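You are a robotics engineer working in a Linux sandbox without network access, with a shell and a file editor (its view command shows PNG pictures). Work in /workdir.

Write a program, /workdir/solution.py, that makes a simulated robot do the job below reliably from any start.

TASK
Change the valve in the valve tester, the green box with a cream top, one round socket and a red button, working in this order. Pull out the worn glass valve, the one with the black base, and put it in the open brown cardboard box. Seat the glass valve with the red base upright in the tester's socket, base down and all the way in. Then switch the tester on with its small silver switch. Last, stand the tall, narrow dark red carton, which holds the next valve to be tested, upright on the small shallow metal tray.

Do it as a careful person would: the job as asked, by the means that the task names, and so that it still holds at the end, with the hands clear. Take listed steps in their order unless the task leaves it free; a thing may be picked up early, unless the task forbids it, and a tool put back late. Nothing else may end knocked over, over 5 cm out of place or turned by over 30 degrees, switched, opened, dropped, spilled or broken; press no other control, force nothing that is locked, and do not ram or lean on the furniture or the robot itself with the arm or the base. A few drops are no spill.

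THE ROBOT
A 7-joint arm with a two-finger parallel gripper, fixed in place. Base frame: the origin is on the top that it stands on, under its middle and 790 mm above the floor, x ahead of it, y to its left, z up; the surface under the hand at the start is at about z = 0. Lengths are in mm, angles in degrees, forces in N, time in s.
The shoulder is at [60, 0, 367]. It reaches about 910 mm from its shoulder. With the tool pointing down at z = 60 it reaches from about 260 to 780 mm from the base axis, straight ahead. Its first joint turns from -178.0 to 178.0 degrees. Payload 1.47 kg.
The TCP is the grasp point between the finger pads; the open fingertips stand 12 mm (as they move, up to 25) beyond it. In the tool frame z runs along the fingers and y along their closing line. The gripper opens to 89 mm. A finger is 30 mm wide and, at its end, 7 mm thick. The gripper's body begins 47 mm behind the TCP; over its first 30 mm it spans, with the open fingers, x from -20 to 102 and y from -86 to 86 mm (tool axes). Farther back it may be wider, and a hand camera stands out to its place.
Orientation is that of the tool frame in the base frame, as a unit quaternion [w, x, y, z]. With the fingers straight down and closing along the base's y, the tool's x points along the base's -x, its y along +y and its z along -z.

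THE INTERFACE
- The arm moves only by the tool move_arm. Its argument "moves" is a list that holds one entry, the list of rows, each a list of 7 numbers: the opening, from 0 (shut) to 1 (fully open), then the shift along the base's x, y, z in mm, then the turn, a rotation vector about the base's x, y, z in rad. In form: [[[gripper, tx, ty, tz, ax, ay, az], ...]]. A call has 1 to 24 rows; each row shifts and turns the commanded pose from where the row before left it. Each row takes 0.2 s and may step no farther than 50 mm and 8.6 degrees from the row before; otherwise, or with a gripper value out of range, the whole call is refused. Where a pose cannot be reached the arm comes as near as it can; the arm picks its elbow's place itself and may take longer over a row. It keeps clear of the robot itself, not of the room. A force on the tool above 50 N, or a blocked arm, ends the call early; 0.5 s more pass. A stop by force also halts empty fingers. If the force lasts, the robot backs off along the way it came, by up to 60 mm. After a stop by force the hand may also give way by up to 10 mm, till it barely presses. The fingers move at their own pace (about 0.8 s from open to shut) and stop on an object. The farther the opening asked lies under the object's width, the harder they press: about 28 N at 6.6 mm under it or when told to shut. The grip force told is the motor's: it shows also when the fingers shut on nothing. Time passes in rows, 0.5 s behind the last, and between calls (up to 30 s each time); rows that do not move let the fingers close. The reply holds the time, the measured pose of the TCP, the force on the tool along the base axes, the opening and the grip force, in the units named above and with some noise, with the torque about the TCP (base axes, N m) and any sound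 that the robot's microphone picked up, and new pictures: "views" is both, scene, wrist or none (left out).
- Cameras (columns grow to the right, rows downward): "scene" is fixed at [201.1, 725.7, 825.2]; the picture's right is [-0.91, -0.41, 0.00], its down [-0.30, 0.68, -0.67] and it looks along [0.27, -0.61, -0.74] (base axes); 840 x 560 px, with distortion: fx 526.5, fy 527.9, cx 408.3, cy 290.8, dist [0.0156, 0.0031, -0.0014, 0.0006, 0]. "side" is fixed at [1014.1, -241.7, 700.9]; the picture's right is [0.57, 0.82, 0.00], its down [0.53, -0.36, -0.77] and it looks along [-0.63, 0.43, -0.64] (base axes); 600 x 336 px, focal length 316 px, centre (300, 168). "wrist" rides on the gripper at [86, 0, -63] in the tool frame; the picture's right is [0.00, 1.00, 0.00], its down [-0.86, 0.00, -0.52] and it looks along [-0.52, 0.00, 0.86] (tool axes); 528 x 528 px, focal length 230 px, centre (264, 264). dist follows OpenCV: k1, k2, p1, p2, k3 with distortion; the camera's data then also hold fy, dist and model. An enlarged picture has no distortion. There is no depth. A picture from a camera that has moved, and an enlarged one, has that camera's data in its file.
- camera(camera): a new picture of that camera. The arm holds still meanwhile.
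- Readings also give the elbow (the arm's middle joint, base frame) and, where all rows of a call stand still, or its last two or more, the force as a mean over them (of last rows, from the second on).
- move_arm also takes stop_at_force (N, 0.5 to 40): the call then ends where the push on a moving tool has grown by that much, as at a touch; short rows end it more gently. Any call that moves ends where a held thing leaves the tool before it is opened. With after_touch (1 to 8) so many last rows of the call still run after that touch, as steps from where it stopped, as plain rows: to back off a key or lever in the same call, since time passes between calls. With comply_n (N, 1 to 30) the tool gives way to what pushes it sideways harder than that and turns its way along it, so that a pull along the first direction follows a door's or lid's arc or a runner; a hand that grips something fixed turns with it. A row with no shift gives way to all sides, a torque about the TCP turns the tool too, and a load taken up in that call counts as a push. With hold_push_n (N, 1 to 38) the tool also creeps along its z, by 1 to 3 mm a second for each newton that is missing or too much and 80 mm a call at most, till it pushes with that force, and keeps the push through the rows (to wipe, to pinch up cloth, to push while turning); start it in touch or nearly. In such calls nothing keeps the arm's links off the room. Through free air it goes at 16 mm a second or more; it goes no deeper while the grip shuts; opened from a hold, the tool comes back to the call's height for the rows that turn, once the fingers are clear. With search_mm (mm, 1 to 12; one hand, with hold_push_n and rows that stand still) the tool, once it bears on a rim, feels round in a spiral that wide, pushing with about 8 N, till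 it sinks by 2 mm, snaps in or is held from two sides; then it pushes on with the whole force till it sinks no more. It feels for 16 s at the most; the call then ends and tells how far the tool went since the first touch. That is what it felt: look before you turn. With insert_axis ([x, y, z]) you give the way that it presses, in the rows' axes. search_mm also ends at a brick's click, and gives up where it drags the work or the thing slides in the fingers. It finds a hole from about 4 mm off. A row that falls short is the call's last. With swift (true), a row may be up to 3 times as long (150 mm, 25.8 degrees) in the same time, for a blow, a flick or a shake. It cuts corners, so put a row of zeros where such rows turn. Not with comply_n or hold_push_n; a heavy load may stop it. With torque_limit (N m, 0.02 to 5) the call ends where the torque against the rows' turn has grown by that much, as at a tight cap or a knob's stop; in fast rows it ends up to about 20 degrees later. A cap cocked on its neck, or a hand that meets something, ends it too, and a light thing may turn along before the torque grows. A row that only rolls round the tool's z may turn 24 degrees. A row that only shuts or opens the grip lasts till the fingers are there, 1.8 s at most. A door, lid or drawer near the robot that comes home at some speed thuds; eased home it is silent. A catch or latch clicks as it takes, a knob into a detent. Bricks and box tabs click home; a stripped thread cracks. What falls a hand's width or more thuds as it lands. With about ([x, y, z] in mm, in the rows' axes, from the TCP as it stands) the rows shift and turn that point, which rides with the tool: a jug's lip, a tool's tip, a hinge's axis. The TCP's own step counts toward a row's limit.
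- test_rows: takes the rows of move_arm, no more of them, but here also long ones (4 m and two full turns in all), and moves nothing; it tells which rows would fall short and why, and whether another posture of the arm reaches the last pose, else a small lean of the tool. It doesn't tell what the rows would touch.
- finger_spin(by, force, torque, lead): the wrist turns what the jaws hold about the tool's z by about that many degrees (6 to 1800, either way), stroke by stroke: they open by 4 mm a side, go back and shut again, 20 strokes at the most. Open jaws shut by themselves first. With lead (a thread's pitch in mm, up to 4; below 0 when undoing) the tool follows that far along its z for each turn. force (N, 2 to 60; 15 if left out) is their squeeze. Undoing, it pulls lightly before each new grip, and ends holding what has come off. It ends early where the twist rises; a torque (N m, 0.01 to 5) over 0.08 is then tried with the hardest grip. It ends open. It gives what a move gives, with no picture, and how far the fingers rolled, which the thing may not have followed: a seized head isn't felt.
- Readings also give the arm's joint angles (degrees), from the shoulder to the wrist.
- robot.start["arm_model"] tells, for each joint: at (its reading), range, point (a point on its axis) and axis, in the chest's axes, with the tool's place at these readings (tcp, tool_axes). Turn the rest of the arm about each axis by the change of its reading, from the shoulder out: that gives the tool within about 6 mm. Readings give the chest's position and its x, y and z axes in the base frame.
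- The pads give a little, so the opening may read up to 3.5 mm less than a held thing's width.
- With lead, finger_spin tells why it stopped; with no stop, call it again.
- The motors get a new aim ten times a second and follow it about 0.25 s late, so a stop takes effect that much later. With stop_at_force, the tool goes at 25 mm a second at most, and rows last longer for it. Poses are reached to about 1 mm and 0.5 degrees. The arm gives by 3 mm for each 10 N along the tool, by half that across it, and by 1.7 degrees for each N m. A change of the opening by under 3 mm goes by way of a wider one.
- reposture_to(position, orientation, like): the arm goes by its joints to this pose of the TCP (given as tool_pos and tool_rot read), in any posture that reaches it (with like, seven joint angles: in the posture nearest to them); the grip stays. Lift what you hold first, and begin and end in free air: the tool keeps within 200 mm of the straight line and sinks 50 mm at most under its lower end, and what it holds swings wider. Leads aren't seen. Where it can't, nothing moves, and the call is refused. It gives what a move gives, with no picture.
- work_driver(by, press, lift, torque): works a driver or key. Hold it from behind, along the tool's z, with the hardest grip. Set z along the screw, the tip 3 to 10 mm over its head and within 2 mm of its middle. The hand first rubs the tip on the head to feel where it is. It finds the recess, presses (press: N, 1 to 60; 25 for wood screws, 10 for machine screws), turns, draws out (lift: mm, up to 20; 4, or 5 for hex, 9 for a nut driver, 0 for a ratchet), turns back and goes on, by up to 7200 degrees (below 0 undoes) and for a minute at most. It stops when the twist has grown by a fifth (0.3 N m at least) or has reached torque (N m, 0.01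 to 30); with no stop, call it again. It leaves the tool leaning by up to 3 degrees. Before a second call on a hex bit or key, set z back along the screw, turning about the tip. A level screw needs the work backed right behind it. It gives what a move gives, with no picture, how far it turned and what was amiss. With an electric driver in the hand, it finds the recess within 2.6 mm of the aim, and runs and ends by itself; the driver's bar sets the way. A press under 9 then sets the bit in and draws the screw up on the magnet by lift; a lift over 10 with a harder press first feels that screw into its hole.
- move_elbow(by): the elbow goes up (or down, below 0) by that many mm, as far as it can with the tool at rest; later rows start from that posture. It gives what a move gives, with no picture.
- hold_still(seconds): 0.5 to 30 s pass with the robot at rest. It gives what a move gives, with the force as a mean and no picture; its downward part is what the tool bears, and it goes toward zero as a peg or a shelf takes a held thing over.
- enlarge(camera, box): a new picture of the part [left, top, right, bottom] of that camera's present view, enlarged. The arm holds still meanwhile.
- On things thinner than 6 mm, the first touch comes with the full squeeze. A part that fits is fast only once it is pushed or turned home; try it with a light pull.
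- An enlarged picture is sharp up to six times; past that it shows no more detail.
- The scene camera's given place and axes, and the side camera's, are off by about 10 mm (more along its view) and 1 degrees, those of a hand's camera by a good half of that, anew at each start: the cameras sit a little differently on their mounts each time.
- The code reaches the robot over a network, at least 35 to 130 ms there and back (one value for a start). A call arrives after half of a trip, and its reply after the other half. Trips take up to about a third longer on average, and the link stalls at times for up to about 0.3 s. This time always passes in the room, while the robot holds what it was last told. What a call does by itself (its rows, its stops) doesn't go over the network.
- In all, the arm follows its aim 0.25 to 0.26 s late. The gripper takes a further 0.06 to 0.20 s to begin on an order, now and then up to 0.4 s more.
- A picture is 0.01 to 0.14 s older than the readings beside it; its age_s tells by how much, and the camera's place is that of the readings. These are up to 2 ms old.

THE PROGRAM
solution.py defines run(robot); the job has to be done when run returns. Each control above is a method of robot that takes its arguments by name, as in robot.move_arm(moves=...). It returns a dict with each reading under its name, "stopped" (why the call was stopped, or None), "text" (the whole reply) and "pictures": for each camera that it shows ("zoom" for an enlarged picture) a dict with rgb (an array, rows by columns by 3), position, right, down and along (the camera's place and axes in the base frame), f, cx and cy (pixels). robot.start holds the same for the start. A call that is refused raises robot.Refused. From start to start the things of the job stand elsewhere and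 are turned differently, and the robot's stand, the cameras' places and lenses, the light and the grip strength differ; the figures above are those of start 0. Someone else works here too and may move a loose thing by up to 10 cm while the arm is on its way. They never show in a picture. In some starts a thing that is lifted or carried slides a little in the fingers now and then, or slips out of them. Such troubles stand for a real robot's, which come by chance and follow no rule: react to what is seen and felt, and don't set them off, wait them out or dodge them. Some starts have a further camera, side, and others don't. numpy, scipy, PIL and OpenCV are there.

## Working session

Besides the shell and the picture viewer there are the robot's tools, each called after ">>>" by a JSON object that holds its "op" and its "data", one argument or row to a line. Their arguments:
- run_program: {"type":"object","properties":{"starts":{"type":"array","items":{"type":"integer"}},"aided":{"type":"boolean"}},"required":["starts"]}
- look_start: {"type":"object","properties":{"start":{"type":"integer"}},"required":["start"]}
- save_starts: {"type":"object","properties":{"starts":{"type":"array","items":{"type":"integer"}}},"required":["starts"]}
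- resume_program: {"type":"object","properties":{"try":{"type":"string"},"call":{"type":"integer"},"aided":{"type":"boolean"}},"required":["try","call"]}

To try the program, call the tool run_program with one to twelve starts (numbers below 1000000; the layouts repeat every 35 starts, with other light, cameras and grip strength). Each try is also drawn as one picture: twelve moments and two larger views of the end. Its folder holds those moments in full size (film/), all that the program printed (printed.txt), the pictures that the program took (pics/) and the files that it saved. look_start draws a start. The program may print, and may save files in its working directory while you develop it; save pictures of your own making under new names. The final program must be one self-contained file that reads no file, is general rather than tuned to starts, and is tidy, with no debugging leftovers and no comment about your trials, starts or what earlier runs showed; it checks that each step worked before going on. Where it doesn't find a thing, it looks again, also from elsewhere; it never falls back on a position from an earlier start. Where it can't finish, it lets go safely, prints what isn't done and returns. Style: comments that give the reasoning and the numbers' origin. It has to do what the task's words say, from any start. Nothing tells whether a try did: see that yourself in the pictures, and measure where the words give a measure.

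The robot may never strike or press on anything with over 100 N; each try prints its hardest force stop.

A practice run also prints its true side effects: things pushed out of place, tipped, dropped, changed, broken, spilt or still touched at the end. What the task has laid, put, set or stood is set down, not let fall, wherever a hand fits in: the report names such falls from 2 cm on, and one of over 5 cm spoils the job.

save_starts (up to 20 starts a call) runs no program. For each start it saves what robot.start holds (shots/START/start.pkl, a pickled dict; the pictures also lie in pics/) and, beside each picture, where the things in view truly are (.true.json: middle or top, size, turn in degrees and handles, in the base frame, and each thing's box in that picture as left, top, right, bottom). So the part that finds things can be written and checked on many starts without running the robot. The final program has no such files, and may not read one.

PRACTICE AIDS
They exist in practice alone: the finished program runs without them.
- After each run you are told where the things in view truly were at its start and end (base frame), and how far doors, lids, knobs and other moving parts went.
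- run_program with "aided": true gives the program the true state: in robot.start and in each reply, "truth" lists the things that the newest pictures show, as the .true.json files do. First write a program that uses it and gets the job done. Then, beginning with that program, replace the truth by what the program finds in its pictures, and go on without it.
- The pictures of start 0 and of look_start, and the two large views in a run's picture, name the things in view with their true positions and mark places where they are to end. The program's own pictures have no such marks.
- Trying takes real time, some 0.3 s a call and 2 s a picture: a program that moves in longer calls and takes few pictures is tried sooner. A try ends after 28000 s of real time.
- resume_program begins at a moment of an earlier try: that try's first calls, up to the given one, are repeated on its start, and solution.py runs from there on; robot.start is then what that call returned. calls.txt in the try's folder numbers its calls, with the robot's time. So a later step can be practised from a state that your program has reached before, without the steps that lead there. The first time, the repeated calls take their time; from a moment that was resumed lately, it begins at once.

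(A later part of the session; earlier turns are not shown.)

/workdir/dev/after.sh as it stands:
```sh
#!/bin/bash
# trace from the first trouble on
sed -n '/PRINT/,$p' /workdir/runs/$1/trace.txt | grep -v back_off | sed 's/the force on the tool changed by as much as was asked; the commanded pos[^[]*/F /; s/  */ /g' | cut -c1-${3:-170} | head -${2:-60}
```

>>> {"op": "run_program", "data": {
  "starts": [46,11,81,48,140,151],
  "aided": true
}}

```text
start 46: the program ran to its end; ended at 388 s after 187 calls; force stops 0; side effects: none; picture: runs/019_start46/film.png
truly, at the start (base frame, mm): power valve middle [732.0, -53.0, 105.0], turned -45.0 degrees; mailing carton middle [397.0, 440.0, 50.0], turned -83.0 degrees; power valve middle [565.0, 297.0, 41.0], turned -151.0 degrees; valve tester socket top [732.0, -53.0, 63.0], turned -135.0 degrees; valve tester power switch middle [753.0, 68.0, 72.0], turned to -0.0 degrees (shut 0.0, open 50.0); boxed power valve middle [559.0, 75.0, 48.0], turned -60.0 degrees; parts tray middle [667.0, 130.0, 7.0], turned -53.0 degrees; metronome pendulum catch middle [446.0, 148.0, 202.0], turned to -0.0 degrees (shut 0.0, open 70.0); metronome pendulum middle [440.0, 154.0, 131.0], turned to 0.0 degrees (shut -28.0, open 28.0); metronome middle [471.0, 123.0, 105.0], turned -135.0 degrees; metronome winding key middle [424.0, 71.0, 40.0], turned to -0.0 degrees (shut 0.0, open 360.0); soldering iron middle [412.0, 13.0, 43.0], turned -135.0 degrees
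truly, at the end (base frame, mm): power valve middle [402.0, 435.0, 47.0], turned 46.0 degrees; mailing carton middle [397.0, 440.0, 50.0], turned -83.0 degrees; power valve middle [734.0, -52.0, 105.0], turned 146.0 degrees; valve tester socket top [732.0, -53.0, 63.0], turned -135.0 degrees; valve tester power switch middle [760.0, 60.0, 72.0], turned to 50.0 degrees (shut 0.0, open 50.0); boxed power valve middle [667.0, 130.0, 50.0], turned 122.0 degrees; parts tray middle [667.0, 130.0, 7.0], turned -53.0 degrees; valve tester test button middle [714.0, 36.0, 63.0], slid to -0.0 (shut 0.0, open 2.0); metronome pendulum catch middle [446.0, 148.0, 202.0], turned to -0.0 degrees (shut 0.0, open 70.0); battery meter test button middle [724.0, 229.0, 29.0], slid to -0.0 (shut 0.0, open 2.0); metronome middle [471.0, 123.0, 105.0], turned -135.0 degrees; metronome pendulum middle [440.0, 154.0, 131.0], turned to -0.0 degrees (shut -28.0, open 28.0); valve tester middle [735.0, -14.0, 39.0], turned -135.0 degrees; radio microphone pack middle [650.0, 290.0, 28.0], turned -135.0 degrees; battery meter middle [764.0, 227.0, 22.0], turned -135.0 degrees; soldering iron cord middle [581.0, -77.0, 11.0]
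truly, parts that move: valve tester power switch turns from 0 (shut) to 50 (open) degrees: -0 at the start, -0 to 50 on the way, 50 at the end; metronome pendulum catch turns from 0 (shut) to 70 (open) degrees: -0 at the start, -0 to -0 on the way, -0 at the end; metronome pendulum turns from -28 (shut) to 28 (open) degrees: 0 at the start, 0 to 0 on the way, -0 at the end; metronome winding key turns from 0 (shut) to 360 (open) degrees: -0 at the start, -0 to -0 on the way, -0 at the end; soldering station power switch turns from 0 (shut) to 50 (open) degrees: -0 at the start, -0 to -0 on the way, -0 at the end; soldering station heat knob turns from 0 (shut) to 270 (open) degrees: 0 at the start, 0 to 0 on the way, 0 at the end; valve tester test button slides from 0 (shut) to 2 (open) mm: -0 at the start, -0 to -0 on the way, -0 at the end; battery meter test button slides from 0 (shut) to 2 (open) mm: -0 at the start, -0 to -0 on the way, -0 at the end
Trying again: the dark red carton slipped out of the fingers
All steps are done.

start 11: the program ran to its end; ended at 731 s after 442 calls; force stops 0; side effects: valvebox tipped; picture: runs/019_start11/film.png
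truly, at the start (base frame, mm): power valve middle [732.0, -53.0, 105.0], turned -45.0 degrees; mailing carton middle [397.0, 440.0, 50.0], turned -83.0 degrees; power valve middle [565.0, 297.0, 41.0], turned -151.0 degrees; valve tester socket top [732.0, -53.0, 63.0], turned -135.0 degrees; valve tester power switch middle [753.0, 68.0, 72.0], turned to -0.0 degrees (shut 0.0, open 50.0); boxed power valve middle [559.0, 75.0, 48.0], turned -60.0 degrees; parts tray middle [667.0, 130.0, 7.0], turned -53.0 degrees; metronome pendulum catch middle [446.0, 148.0, 202.0], turned to -0.0 degrees (shut 0.0, open 70.0); metronome pendulum middle [440.0, 154.0, 131.0], turned to 0.0 degrees (shut -28.0, open 28.0)
truly, at the end (base frame, mm): power valve middle [400.0, 436.0, 47.0], turned 45.0 degrees; mailing carton middle [397.0, 440.0, 50.0], turned -83.0 degrees; power valve middle [734.0, -52.0, 105.0], turned 144.0 degrees; valve tester socket top [732.0, -53.0, 63.0], turned -135.0 degrees; valve tester power switch middle [760.0, 60.0, 72.0], turned to 50.0 degrees (shut 0.0, open 50.0); boxed power valve middle [372.0, 223.0, 19.0], turned 64.0 degrees; parts tray middle [667.0, 130.0, 7.0], turned -53.0 degrees; metronome pendulum catch middle [446.0, 148.0, 202.0], turned to -0.0 degrees (shut 0.0, open 70.0); metronome pendulum middle [440.0, 154.0, 131.0], turned to -0.0 degrees (shut -28.0, open 28.0); metronome middle [471.0, 123.0, 105.0], turned -135.0 degrees; metronome winding key middle [424.0, 71.0, 40.0], turned to -0.0 degrees (shut 0.0, open 360.0); soldering iron middle [412.0, 13.0, 43.0], turned -135.0 degrees; radio microphone pack middle [597.0, 343.0, 28.0], turned -135.0 degrees; radio microphone pack middle [650.0, 290.0, 28.0],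 turned -135.0 degrees; radio microphone pack middle [647.0, 393.0, 28.0], turned -135.0 degrees; solder wire dispenser middle [371.0, -102.0, 31.0], turned -135.0 degrees
truly, parts that move: valve tester power switch turns from 0 (shut) to 50 (open) degrees: -0 at the start, -0 to 50 on the way, 50 at the end; metronome pendulum catch turns from 0 (shut) to 70 (open) degrees: -0 at the start, -0 to -0 on the way, -0 at the end; metronome pendulum turns from -28 (shut) to 28 (open) degrees: 0 at the start, 0 to 0 on the way, -0 at the end; metronome winding key turns from 0 (shut) to 360 (open) degrees: -0 at the start, -0 to -0 on the way, -0 at the end; soldering station power switch turns from 0 (shut) to 50 (open) degrees: -0 at the start, -0 to -0 on the way, -0 at the end; soldering station heat knob turns from 0 (shut) to 270 (open) degrees: 0 at the start, 0 to 0 on the way, 0 at the end; valve tester test button slides from 0 (shut) to 2 (open) mm: -0 at the start, -0 to -0 on the way, -0 at the end; battery meter test button slides from 0 (shut) to 2 (open) mm: -0 at the start, -0 to -0 on the way, -0 at the end
Trying again: the dark red carton slipped out of the fingers
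Trying again: the dark red carton doesn't go down on the bench
Trying again: the dark red carton doesn't go down on the bench
Trying again: the dark red carton doesn't go down on the bench
Trying again: the dark red carton doesn't go down on the bench
Trying again: the dark red carton doesn't go down on the bench
Trying again: the dark red carton doesn't go down on the bench
Trying again: the dark red carton doesn't go down on the bench
Trying again: the dark red carton doesn't go down on the bench
Trying again: the dark red carton doesn't go down on the bench
Not done: standing the carton on the tray

start 81: the program ran to its end; ended at 490 s after 234 calls; force stops 0; side effects: valvebox tipped; valvebox was dropped, not set down; picture: runs/019_start81/film.png
truly, at the start (base frame, mm): power valve middle [732.0, -53.0, 105.0], turned -45.0 degrees; mailing carton middle [397.0, 440.0, 50.0], turned -83.0 degrees; power valve middle [565.0, 297.0, 41.0], turned -151.0 degrees; valve tester socket top [732.0, -53.0, 63.0], turned -135.0 degrees; valve tester power switch middle [753.0, 68.0, 72.0], turned to -0.0 degrees (shut 0.0, open 50.0); boxed power valve middle [559.0, 75.0, 48.0], turned -60.0 degrees; parts tray middle [667.0, 130.0, 7.0], turned -53.0 degrees; metronome pendulum catch middle [446.0, 148.0, 202.0], turned to -0.0 degrees (shut 0.0, open 70.0); metronome pendulum middle [440.0, 154.0, 131.0], turned to 0.0 degrees (shut -28.0, open 28.0); metronome middle [471.0, 123.0, 105.0], turned -135.0 degrees; radio microphone pack middle [597.0, 343.0, 28.0], turned -135.0 degrees; radio microphone pack middle [647.0, 393.0, 28.0], turned -135.0 degrees; radio microphone pack middle [650.0, 290.0, 28.0], turned -135.0 degrees
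truly, at the end (base frame, mm): power valve middle [400.0, 437.0, 47.0], turned 46.0 degrees; mailing carton middle [397.0, 440.0, 50.0], turned -83.0 degrees; power valve middle [732.0, -52.0, 105.0], turned 145.0 degrees; valve tester socket top [732.0, -53.0, 63.0], turned -135.0 degrees; valve tester power switch middle [760.0, 60.0, 72.0], turned to 49.6 degrees (shut 0.0, open 50.0); boxed power valve middle [558.0, 81.0, 46.0], turned -60.0 degrees; parts tray middle [667.0, 130.0, 7.0], turned -53.0 degrees; radio microphone pack middle [647.0, 393.0, 28.0], turned -135.0 degrees; radio microphone pack middle [597.0, 343.0, 28.0], turned -135.0 degrees; radio microphone pack middle [700.0, 340.0, 28.0], turned -135.0 degrees; yellow test lead second plug middle [707.0, 446.0, 8.0], turned -137.0 degrees; radio microphone pack middle [650.0, 290.0, 28.0], turned -135.0 degrees; yellow test lead first plug middle [756.0, 496.0, 8.0], turned -137.0 degrees; battery meter test button middle [724.0, 229.0, 29.0], slid to -0.0 (shut 0.0, open 2.0); yellow test lead middle [837.0, 366.0, 4.0]; battery meter middle [764.0, 227.0, 22.0], turned -135.0 degrees
truly, parts that move: valve tester power switch turns from 0 (shut) to 50 (open) degrees: -0 at the start, -0 to 50 on the way, 49.6 at the end; metronome pendulum catch turns from 0 (shut) to 70 (open) degrees: -0 at the start, -0 to -0 on the way, -0 at the end; metronome pendulum turns from -28 (shut) to 28 (open) degrees: 0 at the start, 0 to 0 on the way, -0 at the end; metronome winding key turns from 0 (shut) to 360 (open) degrees: -0 at the start, -0 to -0 on the way, -0 at the end; soldering station power switch turns from 0 (shut) to 50 (open) degrees: -0 at the start, -0 to -0 on the way, -0 at the end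; soldering station heat knob turns from 0 (shut) to 270 (open) degrees: 0 at the start, 0 to 0 on the way, 0 at the end; valve tester test button slides from 0 (shut) to 2 (open) mm: -0 at the start, -0 to -0 on the way, -0 at the end; battery meter test button slides from 0 (shut) to 2 (open) mm: -0 at the start, -0 to -0 on the way, -0 at the end
Trying again: the dark red carton slipped out of the fingers
Giving up: the dark red carton isn't found
Not done: standing the carton on the tray

start 48: the program ran to its end; ended at 359 s after 180 calls; force stops 0; side effects: none; picture: runs/019_start48/film.png
truly, at the start (base frame, mm): power valve middle [732.0, -53.0, 105.0], turned -45.0 degrees; mailing carton middle [425.0, 452.0, 50.0], turned -175.0 degrees; power valve middle [581.0, 249.0, 41.0], turned -104.0 degrees; valve tester socket top [732.0, -53.0, 63.0], turned -135.0 degrees; valve tester power switch middle [753.0, 68.0, 72.0], turned to -0.0 degrees (shut 0.0, open 50.0); boxed power valve middle [558.0, 62.0, 48.0], turned -46.0 degrees; parts tray middle [691.0, 161.0, 7.0], turned -42.0 degrees; metronome pendulum catch middle [446.0, 148.0, 202.0], turned to -0.0 degrees (shut 0.0, open 70.0); metronome pendulum middle [440.0, 154.0, 131.0], turned to 0.0 degrees (shut -28.0, open 28.0); metronome middle [471.0, 123.0, 105.0], turned -135.0 degrees
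truly, at the end (base frame, mm): power valve middle [420.0, 448.0, 47.0], turned 50.0 degrees; mailing carton middle [425.0, 452.0, 50.0], turned -175.0 degrees; power valve middle [733.0, -52.0, 105.0], turned -134.0 degrees; valve tester socket top [732.0, -53.0, 63.0], turned -135.0 degrees; valve tester power switch middle [760.0, 60.0, 72.0], turned to 50.0 degrees (shut 0.0, open 50.0); boxed power valve middle [691.0, 161.0, 50.0], turned -45.0 degrees; parts tray middle [691.0, 161.0, 7.0], turned -42.0 degrees; battery meter test button middle [724.0, 229.0, 29.0], slid to -0.0 (shut 0.0, open 2.0); valve tester test button middle [714.0, 36.0, 63.0], slid to -0.0 (shut 0.0, open 2.0); battery meter middle [764.0, 227.0, 22.0], turned -135.0 degrees; radio microphone pack middle [650.0, 290.0, 28.0], turned -135.0 degrees; valve tester middle [735.0, -14.0, 39.0], turned -135.0 degrees; radio microphone pack middle [700.0, 340.0, 28.0], turned -135.0 degrees; metronome pendulum catch middle [446.0, 148.0, 202.0], turned to -0.0 degrees (shut 0.0, open 70.0); metronome middle [471.0, 123.0, 105.0], turned -135.0 degrees; metronome pendulum middle [440.0, 154.0, 131.0], turned to 0.0 degrees (shut -28.0, open 28.0)
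truly, parts that move: valve tester power switch turns from 0 (shut) to 50 (open) degrees: -0 at the start, -0 to 50 on the way, 50 at the end; metronome pendulum catch turns from 0 (shut) to 70 (open) degrees: -0 at the start, -0 to -0 on the way, -0 at the end; metronome pendulum turns from -28 (shut) to 28 (open) degrees: 0 at the start, 0 to 0 on the way, 0 at the end; metronome winding key turns from 0 (shut) to 360 (open) degrees: -0 at the start, -0 to -0 on the way, -0 at the end; soldering station power switch turns from 0 (shut) to 50 (open) degrees: -0 at the start, -0 to -0 on the way, -0 at the end; soldering station heat knob turns from 0 (shut) to 270 (open) degrees: 0 at the start, 0 to 0 on the way, 0 at the end; valve tester test button slides from 0 (shut) to 2 (open) mm: -0 at the start, -0 to -0 on the way, -0 at the end; battery meter test button slides from 0 (shut) to 2 (open) mm: -0 at the start, -0 to -0 on the way, -0 at the end
Trying again: the dark red carton slipped out of the fingers
All steps are done.

start 140: the program ran to its end; ended at 553 s after 272 calls; force stops 0; side effects: valvebox tipped; valvebox was dropped, not set down; picture: runs/019_start140/film.png
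truly, at the start (base frame, mm): power valve middle [732.0, -53.0, 105.0], turned -45.0 degrees; mailing carton middle [406.0, 449.0, 50.0], turned -66.0 degrees; power valve middle [515.0, 224.0, 41.0], turned -153.0 degrees; valve tester socket top [732.0, -53.0, 63.0], turned -135.0 degrees; valve tester power switch middle [753.0, 68.0, 72.0], turned to -0.0 degrees (shut 0.0, open 50.0); boxed power valve middle [625.0, 99.0, 48.0], turned 45.0 degrees; parts tray middle [691.0, 161.0, 7.0], turned -42.0 degrees; metronome pendulum catch middle [446.0, 148.0, 202.0], turned to -0.0 degrees (shut 0.0, open 70.0); metronome pendulum middle [440.0, 154.0, 131.0], turned to 0.0 degrees (shut -28.0, open 28.0); soldering iron middle [412.0, 13.0, 43.0], turned -135.0 degrees; soldering station power switch middle [577.0, -155.0, 64.0], turned to -0.0 degrees (shut 0.0, open 50.0); soldering station heat knob middle [527.0, -209.0, 62.0], turned to 0.0 degrees (shut 0.0, open 270.0); metronome middle [471.0, 123.0, 105.0], turned -135.0 degrees; metronome winding key middle [424.0, 71.0, 40.0], turned to -0.0 degrees (shut 0.0, open 360.0); solder wire dispenser middle [371.0, -102.0, 31.0], turned -135.0 degrees; jack plug with its wire hooked on middle [235.0, -128.0, 88.0], turned -135.0 degrees
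truly, at the end (base frame, mm): power valve middle [407.0, 444.0, 47.0], turned 47.0 degrees; mailing carton middle [406.0, 449.0, 50.0], turned -66.0 degrees; power valve middle [733.0, -54.0, 105.0], turned 90.0 degrees; valve tester socket top [732.0, -53.0, 63.0], turned -135.0 degrees; valve tester power switch middle [760.0, 60.0, 72.0], turned to 50.0 degrees (shut 0.0, open 50.0); boxed power valve middle [645.0, 114.0, 28.0], turned 48.0 degrees; parts tray middle [691.0, 161.0, 7.0], turned -42.0 degrees; valve tester test button middle [714.0, 36.0, 63.0], slid to -0.0 (shut 0.0, open 2.0); battery meter test button middle [724.0, 229.0, 29.0], slid to -0.0 (shut 0.0, open 2.0); valve tester middle [735.0, -14.0, 39.0], turned -135.0 degrees; metronome pendulum catch middle [446.0, 148.0, 202.0], turned to -0.0 degrees (shut 0.0, open 70.0); metronome middle [471.0, 123.0, 105.0], turned -135.0 degrees; metronome pendulum middle [440.0, 154.0, 131.0], turned to 0.0 degrees (shut -28.0, open 28.0); battery meter middle [764.0, 227.0, 22.0], turned -135.0 degrees; radio microphone pack middle [650.0, 290.0, 28.0], turned -135.0 degrees; soldering iron cord middle [581.0, -77.0, 11.0]
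truly, parts that move: valve tester power switch turns from 0 (shut) to 50 (open) degrees: -0 at the start, -0 to 50 on the way, 50 at the end; metronome pendulum catch turns from 0 (shut) to 70 (open) degrees: -0 at the start, -0 to -0 on the way, -0 at the end; metronome pendulum turns from -28 (shut) to 28 (open) degrees: 0 at the start, 0 to 0 on the way, 0 at the end; soldering station power switch turns from 0 (shut) to 50 (open) degrees: -0 at the start, -0 to -0 on the way, -0 at the end; soldering station heat knob turns from 0 (shut) to 270 (open) degrees: 0 at the start, 0 to 0 on the way, 0 at the end; metronome winding key turns from 0 (shut) to 360 (open) degrees: -0 at the start, -0 to -0 on the way, -0 at the end; valve tester test button slides from 0 (shut) to 2 (open) mm: -0 at the start, -0 to -0 on the way, -0 at the end; battery meter test button slides from 0 (shut) to 2 (open) mm: -0 at the start, -0 to -0 on the way, -0 at the end
Trying again: the dark red carton slipped out of the fingers
Trying again: the dark red carton has shifted
Trying again: the dark red carton is no longer where it was
Trying again: the dark red carton has shifted
Trying again: the dark red carton is no longer where it was
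Trying again: the dark red carton has shifted
Trying again: the dark red carton is no longer where it was
Trying again: the dark red carton has shifted
Not done: standing the carton on the tray

start 151: the program ran to its end; ended at 381 s after 183 calls; force stops 0; side effects: none; picture: runs/019_start151/film.png
truly, at the start (base frame, mm): power valve middle [732.0, -53.0, 105.0], turned -45.0 degrees; mailing carton middle [397.0, 440.0, 50.0], turned -83.0 degrees; power valve middle [565.0, 297.0, 41.0], turned -151.0 degrees; valve tester socket top [732.0, -53.0, 63.0], turned -135.0 degrees; valve tester power switch middle [753.0, 68.0, 72.0], turned to -0.0 degrees (shut 0.0, open 50.0); boxed power valve middle [559.0, 75.0, 48.0], turned -60.0 degrees; parts tray middle [667.0, 130.0, 7.0], turned -53.0 degrees; metronome pendulum catch middle [446.0, 148.0, 202.0], turned to -0.0 degrees (shut 0.0, open 70.0); metronome pendulum middle [440.0, 154.0, 131.0], turned to 0.0 degrees (shut -28.0, open 28.0); metronome middle [471.0, 123.0, 105.0], turned -135.0 degrees; metronome winding key middle [424.0, 71.0, 40.0], turned to -0.0 degrees (shut 0.0, open 360.0); soldering iron middle [412.0, 13.0, 43.0], turned -135.0 degrees; solder wire dispenser middle [371.0, -102.0, 31.0], turned -135.0 degrees; valve tester test button middle [714.0, 36.0, 63.0], slid to -0.0 (shut 0.0, open 2.0); soldering station power switch middle [577.0, -155.0, 64.0], turned to -0.0 degrees (shut 0.0, open 50.0); soldering iron cord middle [581.0, -77.0, 11.0]
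truly, at the end (base frame, mm): power valve middle [398.0, 435.0, 47.0], turned 52.0 degrees; mailing carton middle [397.0, 440.0, 50.0], turned -83.0 degrees; power valve middle [734.0, -53.0, 105.0], turned 145.0 degrees; valve tester socket top [732.0, -53.0, 63.0], turned -135.0 degrees; valve tester power switch middle [760.0, 60.0, 72.0], turned to 49.6 degrees (shut 0.0, open 50.0); boxed power valve middle [666.0, 130.0, 50.0], turned 123.0 degrees; parts tray middle [667.0, 130.0, 7.0], turned -53.0 degrees; valve tester test button middle [714.0, 36.0, 63.0], slid to -0.0 (shut 0.0, open 2.0); battery meter test button middle [724.0, 229.0, 29.0], slid to -0.0 (shut 0.0, open 2.0); metronome pendulum catch middle [446.0, 148.0, 202.0], turned to -0.0 degrees (shut 0.0, open 70.0); metronome middle [471.0, 123.0, 105.0], turned -135.0 degrees; valve tester middle [735.0, -14.0, 39.0], turned -135.0 degrees; metronome pendulum middle [440.0, 154.0, 131.0], turned to -0.0 degrees (shut -28.0, open 28.0); battery meter middle [764.0, 227.0, 22.0], turned -135.0 degrees; radio microphone pack middle [650.0, 290.0, 28.0], turned -135.0 degrees; soldering iron cord middle [581.0, -77.0, 11.0]
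truly, parts that move: valve tester power switch turns from 0 (shut) to 50 (open) degrees: -0 at the start, -0 to 50 on the way, 49.6 at the end; metronome pendulum catch turns from 0 (shut) to 70 (open) degrees: -0 at the start, -0 to -0 on the way, -0 at the end; metronome pendulum turns from -28 (shut) to 28 (open) degrees: 0 at the start, 0 to 0 on the way, -0 at the end; metronome winding key turns from 0 (shut) to 360 (open) degrees: -0 at the start, -0 to -0 on the way, 0 at the end; valve tester test button slides from 0 (shut) to 2 (open) mm: -0 at the start, -0 to -0 on the way, -0 at the end; soldering station power switch turns from 0 (shut) to 50 (open) degrees: -0 at the start, -0 to -0 on the way, -0 at the end; soldering station heat knob turns from 0 (shut) to 270 (open) degrees: 0 at the start, 0 to 0 on the way, 0 at the end; battery meter test button slides from 0 (shut) to 2 (open) mm: -0 at the start, -0 to -0 on the way, -0 at the end
Trying again: the dark red carton slipped out of the fingers
All steps are done.
```

```bash
cd /workdir; dev/after.sh 019_start11 40 | cut -c1-200; echo; dev/after.sh 019_start81 30 | cut -c1-200; echo; dev/after.sh 019_start140 50 | cut -c1-200; python3 - <<'E'
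import cv2,numpy as np,glob
ims=[]
for s,k in ((11,5),(81,11),(140,11)):
    f=sorted(glob.glob(f'/workdir/runs/019_start{s}/film/*.png'))[k]; ims.append(cv2.resize(cv2.imread(f),None,fx=1.2,fy=1.2))
cv2.imwrite('/workdir/tmp/m.png',np.hstack(ims))
E
```

```text
PRINT Trying again: the dark red carton slipped out of the fingers
 fit 0.80 Carton[555.3 34.1 19. ] y0 t90 err[ 0.3 0.3 -1. ] tt89
 fit 0.79 Carton[555.3 34.1 19. ] y0 t90 err[ 0.3 0.3 -1. ] tt89
 fit 0.80 Carton[555.4 34.2 19. ] y0 t90 err[ 0.4 0.3 -1. ] tt89
 fit 0.80 Carton[461.3 20.5 19. ] y0 t90 err[ 0.3 0.3 -1. ] tt89
 fit 0.80 Carton[461.3 20.5 19. ] y0 t90 err[ 0.4 0.3 -1. ] tt89
 fit 0.80 Carton[461.3 20.5 19. ] y0 t90 err[ 0.3 0.3 -1. ] tt89
[116-115 t239 c2.1] recognise(Carton, Plan) -> Carton[461.3 20.5 19. ] y0 t90 err[ 0.3 0.3 -1. ] tt89 
[120-119 t260 c0.1] plan_take(Carton[555.3 34.1 19. ] y0 t90, Tray[665.9 130.2 0. ] y127 t0) -> (inf, None) 
[120-119 t260 c0.3] plan_take(Carton[555.3 34.1 19. ] y0 t90, Bench[508.3 27.3 0. ] y4 t0) -> (81.78, [525.6 29.8 39. 8.3 0. ]) 
 fit 0.78 Carton[554. 33.8 19. ] y0 t90 err[-1. 0.3 -1. ] tt89
[121-121 t265 c0.1] confirm(Carton) -> [-1.3 -0.3 0. ] 
[120-129 t277 c0.2] take(Carton, [525.6 29.8 39. 8.3 0. ]) -> None 
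 STOP 133 stopped in row 4: F [562.4, 202.6, 83.4] [0.3, 0.7, 0.9] 38.5
[133-134 t289 c0.0] lower([562.6 202.7 39.1 171.1 0. ], Bench[508.3 27.3 0. ] y4 t0) -> False [-0.3 -0. 44.3] gap 16
 STOP 137 stopped in row 4: F [562.7, 203.4, 83.5] [0.1, 0.5, 0.3] 38.5
[137-138 t295 c0.0] lower([562.6 202.7 39.1 171.1 0. ], Bench[508.3 27.3 0. ] y4 t0) -> False [ 0.2 0.7 44.5] gap 16
 STOP 141 stopped in row 4: F [558.6, 203.8, 83.0] [0.7, -1.1, 0.6] 38.5
[141-142 t300 c0.0] lower([559.6 203.2 39.1 171.1 0. ], Bench[508.3 27.3 0. ] y4 t0) -> False [-0.9 0.6 43.9] gap 16
 STOP 145 stopped in row 4: F [565.4, 202.6, 83.3] [0.9, 0.8, 0.1] 38.5
[145-146 t306 c0.0] lower([565.5 202.3 39.1 171.1 0. ], Bench[508.3 27.3 0. ] y4 t0) -> False [-0. 0.1 44.2] gap 16
 STOP 149 stopped in row 4: F [562.6, 199.1, 87.3] [0.1, 0.7, 0.0] 38.5
[149-150 t311 c0.0] lower([562.1 199.8 39.1 171.1 0. ], Bench[508.3 27.3 0. ] y4 t0) -> False [ 0.5 -0.7 48.2] gap 16
 STOP 153 stopped in row 4: F [563.5, 206.1, 87.3] [-0.2, -0.2, 0.0] 38.5
[153-154 t316 c0.0] lower([563. 205.7 39.1 171.1 0. ], Bench[508.3 27.3 0. ] y4 t0) -> False [ 0.6 0.4 48.2] gap 16
 STOP 157 stopped in row 4: F [556.7, 203.0, 87.2] [-0.2, 0.0, 1.2] 38.5
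[157-158 t322 c0.0] lower([556.6 203.7 39.1 171.1 0. ], Bench[508.3 27.3 0. ] y4 t0) -> False [-0. -0.6 48.1] gap 16
 STOP 161 stopped in row 4: F [568.2, 202.1, 86.9] [-0.6, -0.1, 0.2] 38.5
[161-162 t327 c0.0] lower([568.5 201.8 39.1 171.1 0. ], Bench[508.3 27.3 0. ] y4 t0) -> False [-0.3 0.2 47.8] gap 16
[130-163 t328 c1.8] put(Bench[508.3 27.3 0. ] y4 t0) -> ! 
PRINT Trying again: the dark red carton doesn't go down on the bench
 STOP 167 stopped in row 4: F [542.4, 222.4, 87.2] [0.1, 0.6, -0.1] 38.5
[167-168 t336 c0.0] lower([542.4 221.9 39.1 173.8 0. ], Bench[507. 27.3 0. ] y4 t0) -> False [ 0.1 0.5 48.1] gap 16
 STOP 171 stopped in row 4: F [542.7, 221.9, 87.0] [0.2, -0.5, -0.2] 38.5
[171-172 t341 c0.0] lower([542.4 221.9 39.1 173.8 0. ], Bench[507. 27.3 0. ] y4 t0) -> False [ 0.2 -0. 47.9] gap 16
 STOP 175 stopped in row 4: F [539.5, 221.8, 87.3] [-0.3, 0.1, 0.4] 38.5
[175-176 t346 c0.0] lower([539.5 222.2 39.1 173.8 0. ], Bench[507. 27.3 0. ] y4 t0) -> False [-0.9 -0. 48.1] gap 16
 STOP 179 stopped in row 4: F [545.0, 221.6, 87.1] [-0.6, -0.4, 0.4] 38.5
[179-180 t352 c0.0] lower([545.4 221.6 39.1 173.8 0. ], Bench[507. 27.3 0. ] y4 t0) -> False [-0.4 0. 48. ] gap 16
 STOP 183 stopped in row 4: F [542.7, 219.3, 86.5] [0.4, -0.4, 0.7] 38.5

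PRINT Trying again: the dark red carton slipped out of the fingers
[129-128 t257 c3.5] recognise(Carton, Plan) -> None 
[135-134 t273 c3.3] recognise(Carton, Plan) -> None 
 fit 0.31 Carton[547. 100.8 0. ] y33 t0 err[-11. 19.8 1.5] tt49
 fit 0.31 Carton[566.9 65. 0. ] y30 t0 err[ 8.9 -16. 1.5] tt49
[145-144 t292 c2.5] recognise(Carton, Plan) -> None 
[155-154 t314 c2.5] recognise(Carton, Plan) -> None 
[161-160 t334 c0.3] recognise(Carton, Plan) -> None 
[171-170 t350 c0.3] recognise(Carton, Plan) -> None 
[185-184 t388 c2.6] recognise(Carton, Plan) -> None 
[195-194 t408 c3.3] recognise(Carton, Plan) -> None 
 fit 0.36 Carton[553.3 91.5 0. ] y29 t0 err[-4.7 10.5 1.5] tt49
[205-204 t429 c2.1] recognise(Carton, Plan) -> None 
[215-214 t449 c2.0] recognise(Carton, Plan) -> None 
[225-224 t470 c0.3] recognise(Carton, Plan) -> None 
[235-234 t490 c0.3] recognise(Carton, Plan) -> None 
PRINT Giving up: the dark red carton isn't found
PRINT Not done: standing the carton on the tray
real 1022 clock 490

PRINT Trying again: the dark red carton slipped out of the fingers
 fit 0.33 Carton[614.2 83. 19. ] y0 t90 err[ 3.7 1.6 -9. ] tt79
 fit 0.33 Carton[614.1 83. 19. ] y0 t90 err[ 3.7 1.6 -9. ] tt79
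 fit 0.33 Carton[683.3 148.2 19. ] y0 t90 err[ 3.7 1.6 -9. ] tt79
 fit 0.33 Carton[683.3 148.2 19. ] y0 t90 err[ 3.7 1.6 -9. ] tt79
[120-119 t236 c2.6] recognise(Carton, Plan) -> None 
[130-129 t257 c3.2] recognise(Carton, Plan) -> None 
[136-135 t275 c0.3] recognise(Carton, Plan) -> None 
 fit 0.62 Carton[610.5 79.6 19. ] y0 t90 err[ 2.5 -4.6 -9. ] tt79
 fit 0.62 Carton[610.7 79.8 19. ] y0 t90 err[ 2.7 -4.4 -9. ] tt79
 fit 0.62 Carton[610.5 79.6 19. ] y0 t90 err[ 2.5 -4.6 -9. ] tt79
 fit 0.62 Carton[684.4 139.3 19. ] y0 t90 err[ 2.5 -4.6 -9. ] tt79
 fit 0.62 Carton[684.4 139.3 19. ] y0 t90 err[ 2.4 -4.6 -9. ] tt79
 fit 0.62 Carton[684.6 139.5 19. ] y0 t90 err[ 2.7 -4.4 -9. ] tt79
[146-145 t294 c2.0] recognise(Carton, Plan) -> Carton[610.5 79.6 19. ] y0 t90 err[ 2.5 -4.6 -9. ] tt79 
[150-149 t306 c0.3] plan_take(Carton[610.5 79.6 19. ] y0 t90, Tray[689.6 161.4 0. ] y138 t0) -> (inf, None) 
[150-149 t306 c1.8] plan_take(Carton[610.5 79.6 19. ] y0 t90, Bench[647.5 109.4 0. ] y11 t0) -> (60.80, [657.2 117.3 30.6 38.9 -15. ]) 
 fit 0.51 Carton[607.4 76.1 19. ] y0 t90 err[-3.8 -4.6 -9. ] tt79
[151-151 t312 c0.1] confirm(Carton) -> ! 
[150-151 t312 c0.1] take(Carton, [657.2 117.3 30.6 38.9 -15. ]) -> ! 
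PRINT Trying again: the dark red carton has shifted
[153-152 t313 c0.2] plan_take(Carton[607.4 76.1 19. ] y0 t90, Tray[689.6 161.4 0. ] y138 t0) -> (inf, None) 
[153-152 t313 c1.4] plan_take(Carton[607.4 76.1 19. ] y0 t90, Bench[641.2 109.4 0. ] y11 t0) -> (42.58, [650.1 118.2 43.1 44.6 -25. ]) 
 fit 0.43 Carton[607. 75.7 19. ] y0 t90 err[-3.7 -5.5 -9. ] tt79
[154-154 t317 c0.1] confirm(Carton) -> ! 
[153-154 t317 c0.1] take(Carton, [650.1 118.2 43.1 44.6 -25. ]) -> ! 
PRINT Trying again: the dark red carton is no longer where it was
 fit 0.41 Carton[612.2 81.4 19. ] y0 t90 err[ 1.8 -0.1 -9. ] tt79
 fit 0.41 Carton[612.2 81.4 19. ] y0 t90 err[ 1.8 -0.1 -9. ] tt79
 fit 0.42 Carton[681.4 146.4 19. ] y0 t90 err[ 1.8 -0.1 -9. ] tt79
 fit 0.41 Carton[681.4 146.4 19. ] y0 t90 err[ 1.8 -0.1 -9. ] tt79
[166-165 t332 c2.6] recognise(Carton, Plan) -> None 
 fit 0.43 Carton[613.4 83.1 19. ] y0 t90 err[ 1.2 3.5 -9. ] tt79
[176-175 t354 c3.2] recognise(Carton, Plan) -> None 
 fit 0.60 Carton[610.6 79.5 19. ] y0 t90 err[ 2.5 -4.7 -9. ] tt79
 fit 0.62 Carton[610.8 79.6 19. ] y0 t90 err[ 2.7 -4.5 -9. ] tt79
 fit 0.61 Carton[610.5 79.5 19. ] y0 t90 err[ 2.5 -4.7 -9. ] tt79
 fit 0.60 Carton[684.5 139.1 19. ] y0 t90 err[ 2.5 -4.7 -9. ] tt79
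 fit 0.61 Carton[684.5 139.1 19. ] y0 t90 err[ 2.5 -4.7 -9. ] tt79
 fit 0.62 Carton[684.7 139.3 19. ] y0 t90 err[ 2.7 -4.5 -9. ] tt79
[186-185 t376 c2.3] recognise(Carton, Plan) -> Carton[610.8 79.6 19. ] y0 t90 err[ 2.7 -4.5 -9. ] tt79 
[190-189 t388 c0.3] plan_take(Carton[610.8 79.6 19. ] y0 t90, Tray[689.6 161.4 0. ] y138 t0) -> (inf, None) 
[190-189 t388 c1.8] plan_take(Carton[610.8 79.6 19. ] y0 t90, Bench[647.7 109.5 0. ] y11 t0) -> (74.76, [657.4 117.3 42.1 38.9 -15. ]) 
 fit 0.51 Carton[607.8 76.5 19. ] y0 t90 err[-3.5 -4. -9. ] tt79
[191-191 t393 c0.1] confirm(Carton) -> ! 
[190-191 t393 c0.1] take(Carton, [657.4 117.3 42.1 38.9 -15. ]) -> ! 
PRINT Trying again: the dark red carton has shifted
[193-192 t395 c0.3] plan_take(Carton[607.8 76.5 19. ] y0 t90, Tray[689.6 161.4 0. ] y138 t0) -> (inf, None) 
[193-192 t395 c1.7] plan_take(Carton[607.8 76.5 19. ] y0 t90, Bench[641.5 110. 0. ] y11 t0) -> (66.79, [629.1 97.7 31.6 44.9 -25. ]) 
 fit 0.33 Carton[610.2 77.3 19. ] y0 t90 err[-0.7 -3.7 -9. ] tt79
```

View /workdir/tmp/m.png

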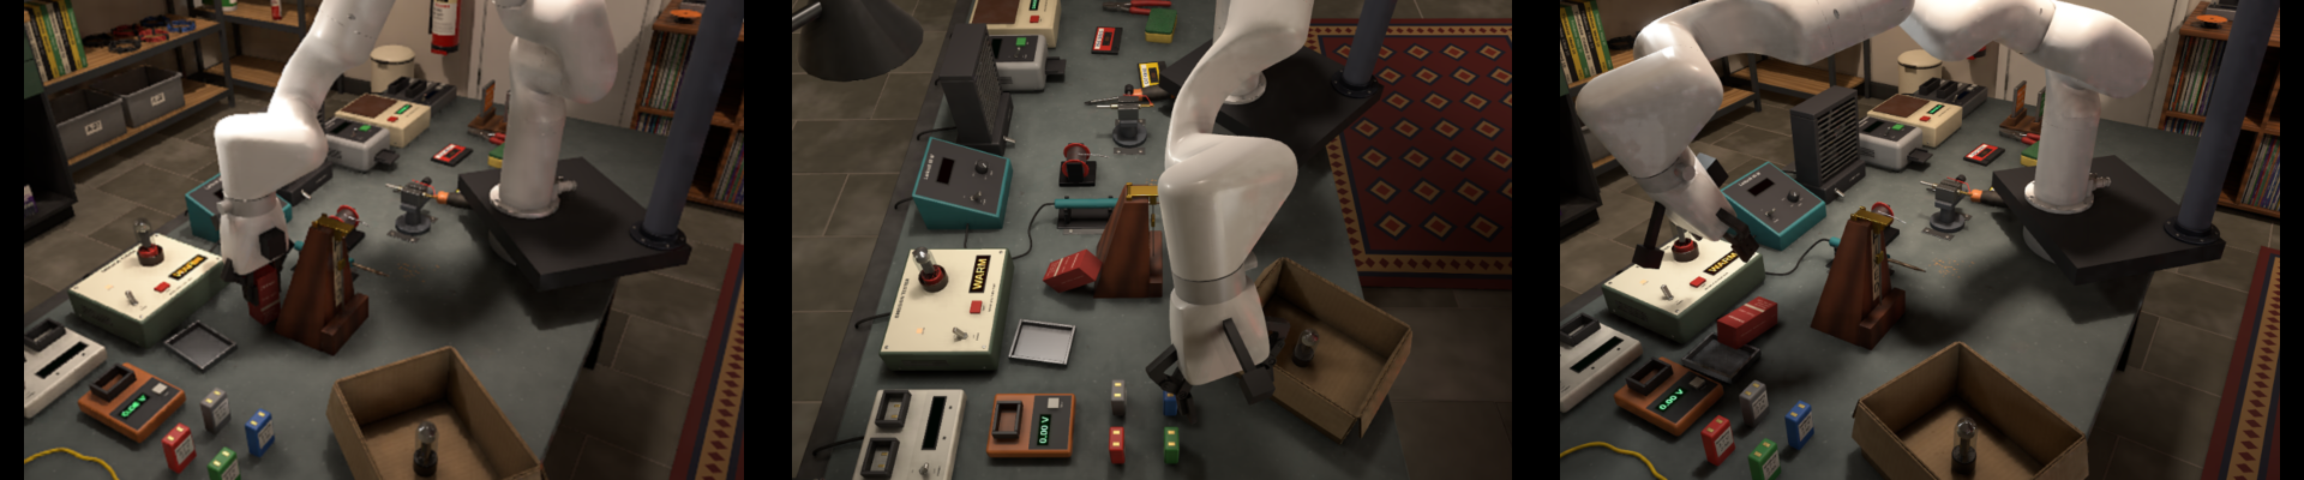

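```bash
cd /workdir; ls runs/019_start11/film; cat dev/t_lie.py; python3 - <<'E'
import cv2,numpy as np,glob
ims=[]
for k in (7,8,9):
    f=sorted(glob.glob(f'/workdir/runs/019_start11/film/*.png'))[k]; ims.append(cv2.resize(cv2.imread(f),None,fx=1.2,fy=1.2))
cv2.imwrite('/workdir/tmp/m.png',np.hstack(ims))
E
```

```text
00_0s.png
01_21s.png
02_94s.png
03_127s.png
04_162s.png
05_204s.png
06_252s.png
07_315s.png
08_390s.png
09_485s.png
10_601s.png
11_731s.png
"""random lying things: does the chain of plans stand them at their goal?"""
from t_mc import *
seed=int(sys.argv[1])
for n in range(seed,seed+int(sys.argv[2])):
    rng=np.random.default_rng(n); f=FS[rng.integers(len(FS))]; job=load_state(f,START); kind,goal=((Carton,Tray),(RedValve,Tester))[n%2]
    job.things.pop(WornValve); old=job.things.pop(kind)
    if kind is Carton: job.things.pop(RedValve)
    for i in range(2000):
        m=old.foot+(job.things[goal].foot-old.foot)*rng.uniform(0,1)+[*rng.normal(0,50,2),0]; way=compass(rng.uniform(0,360)); m[2]=kind.size[0]/2
        t=kind(m-way*kind.size[2]/2,np.column_stack([UP,np.cross(way,UP),way]))
        if job.room.gap(t.at([[0,0,z] for z in np.linspace(10,kind.size[2]-10,6)])).min()>kind.size[0]/2-.01 and height_at(job.room.heights,t.at(t.corners())).max()<10: break
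    steps=[]; t0=time.process_time(); s0='%s %s (%d,%d) top %.0f'%(f[16:-4],kind.__name__,*m[:2],wrap(bearing(way)-job.linkage.heading(m)))
    for k in range(4):
        job.things[kind]=t; place=job.things[goal]; c,pose=job.plan_take(t,place)
        if pose is None: place=Bench(job.room,t); c,pose=job.plan_take(t,place)
        if pose is None: steps.append('NOROOM'); break
        held=t.into(pose[:3],tool_axes(pose)); p2=job.plan_put(held,place)[1]; t=held.out_of(p2[:3],tool_axes(p2))
        steps.append('%s(%.0f p%.0f>%.0f)'%('goal' if type(place) is goal else 'stand' if t.upright else 'lay',c,pose[4],p2[4]))
        if type(place) is goal: break
    print(n,s0,' '.join(steps),'t%.0f'%(time.process_time()-t0),flush=True)
```

View /workdir/tmp/m.png

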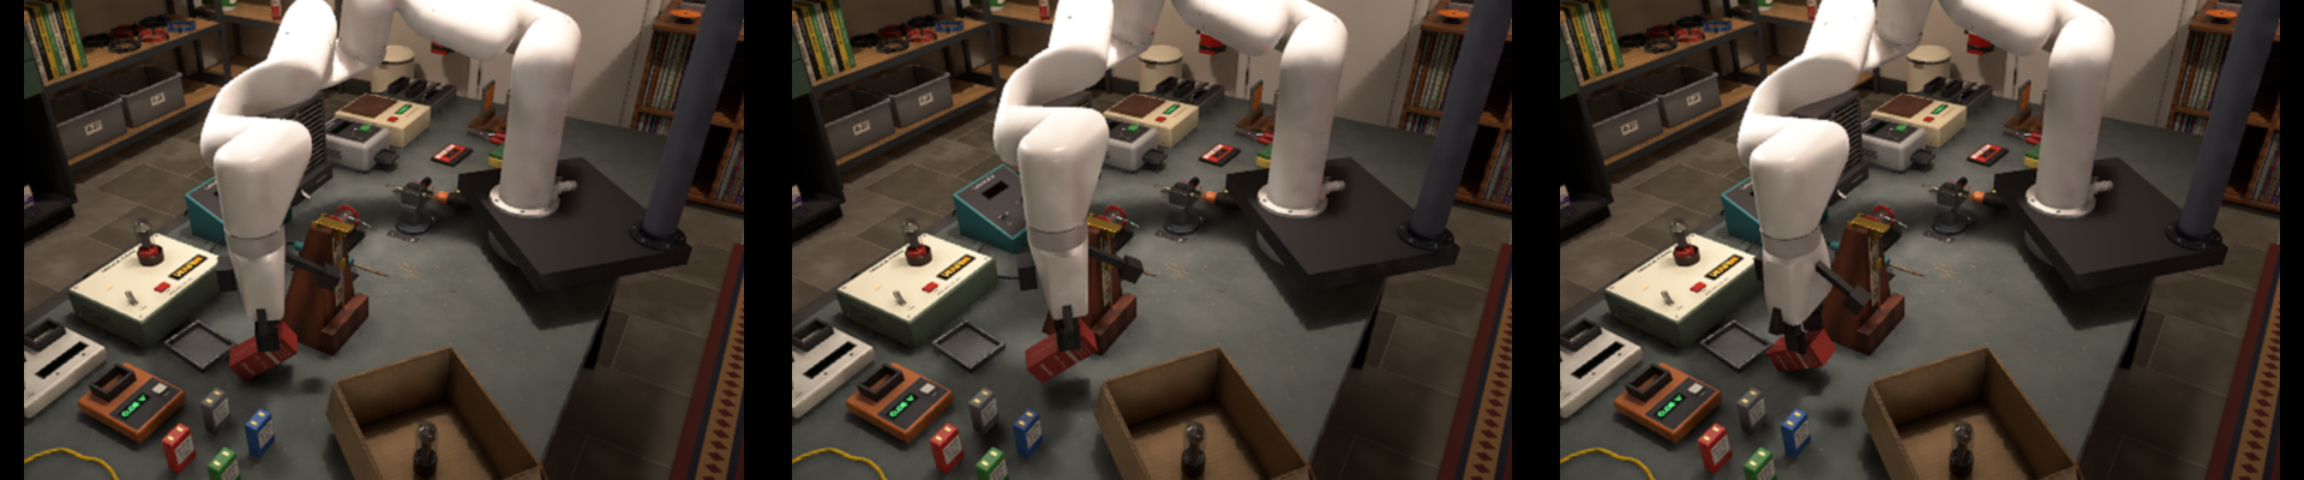

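```bash
cd /workdir; cat dev/t_worn2.py; cat dev/st.py; ls dev
```

```text
from st import *
ft=Thing.fitted
def fitted(self,views,*a,**k):
    r=ft(self,views,*a,**k); print('   guess',self.middle,'%.0f'%bearing(self.axes[:,2]),'like %.2f'%self.likeness(plan),'-> %.2f'%r[1],r[0].middle,'%.0f'%bearing(r[0].axes[:,2]),'like %.2f'%r[0].likeness(plan)); return r
CASES=(('013_start1',range(48,56),(559,318),WornValve),('013_start5',range(45,56),(700,-10),WornValve),('013_start5',range(81,91),(400,-60),WornValve),
 ('011_start7',range(76,85),(500,280),RedValve),('011_start5',range(91,101),(732,-53),RedValve),('013_start0',range(110,123),(625,99),Carton),('013_start11',range(108,121),(558,75),Carton),('013_start13',range(111,124),(557,61),Carton))
if __name__=='__main__':
  ims=[]
  for p,idx,near,kind in CASES[5:]:
    r,job=state('../runs/'+p); job.last_known[kind]=job.things.pop(kind); Thing.fitted=fitted
    if kind is not WornValve: job.things.pop(WornValve)
    plan=scan(r,idx,near); print(p,len(plan.views)); t=time.time(); th=kind.find_fallen(plan,job.room); print('=>',th and th.middle,time.time()-t); Thing.fitted=ft
    if kind is Carton: ims.append(np.hstack([cv2.convertScaleAbs(ortho(v,[*th.middle[:2],bearing(th.axes[:,2])],(120,80),38,0.4),alpha=1.8) for v in plan.views[:5]]))
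  cv2.imwrite('/workdir/tmp/m1.png',np.vstack(ims))
"""offline job state after the survey of a logged run (cached)"""
from t_grip import *
class Fake:
    class Refused(Exception): pass
    def __init__(s,start): s.start=start
def state(path):
    r=setup(path); job=Job(Fake(r.L[0][2])); job.mount=r.mount; f=f'/workdir/tmp/st_{r.name}.pkl'
    if os.path.exists(f):
        h,th=pickle.load(open(f,'rb')); job.room.set_fixtures(h)
        for n,(foot,axes) in th.items(): job.things[globals()[n]]=globals()[n](foot,axes)
    else:
        sv=r.views('survey')[:12]; t=Tester([*r.panel[:2],0],turn_z(r.panel[2])).fitted(sv)[0]
        job.things[Lamp]=Lamp(t.foot,t.axes); plan=Plan(sv,relief(sv),GROUND[0,0,:2],GROUND[-1,-1,:2]); job.room.set_fixtures(plan.heights); job.room.note(t)
        for k in (Box,Tray,Carton,RedValve,WornValve): job.recognise(k,plan)
        pickle.dump((job.room.heights,{k.__name__:(v.foot,v.axes) for k,v in job.things.items()}),open(f,'wb'))
    return r,job
def scan(r,idx,place):
    vs=[v for v in r.V if v.i in idx]; return Plan(vs,relief(vs),np.array(place[:2])-200.,np.array(place[:2])+200.)
def hmap(job,extra=()):
    im=cv2.applyColorMap(np.uint8(np.clip(job.room.heights*2,0,255)),cv2.COLORMAP_TURBO)[::-1,::-1]; im=cv2.resize(im,None,fx=4,fy=4,interpolation=cv2.INTER_NEAREST)
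    for t in list(job.things.values())+list(extra):
        if isinstance(t,Lamp): continue
        c=t.at(t.corners()); px=np.column_stack([(902.5-c[:,1])*.8,(1002.5-c[:,0])*.8]); cv2.polylines(im,[cv2.convexHull(px.astype(np.int32))],True,(255,255,255),1)
    return im
__pycache__
after.sh
aided.py
base.py
boxreach.py
calls.py
camv.py
chk_link.py
cube.py
digest.py
hand.py
hook_both.py
hook_drop.py
hook_move.py
inhand.py
lamp.py
logs.py
mkst.py
mont.py
moved.py
planchk.py
planchk3.py
pv.py
showlog.py
st.py
sub.py
summ.py
t_all.py
t_box0.py
t_box1.py
t_box2.py
t_chain.py
t_col.py
t_conf.py
t_conf2.py
t_disp.py
t_fall.py
t_find.py
t_fp.py
t_grip.py
t_grip2.py
t_grip3.py
t_grip4.py
t_hand.py
t_hand2.py
t_hand3.py
t_hand4.py
t_left.py
t_lie.py
t_mc.py
t_mem.py
t_mvs.py
t_panel0.py
t_panel1.py
t_plan.py
t_red0.py
t_red1.py
t_tray.py
t_tray3.py
t_tray4.py
t_vis.py
t_worn.py
t_worn0.py
t_worn1.py
t_worn2.py
t_worn3.py
tail.py
```

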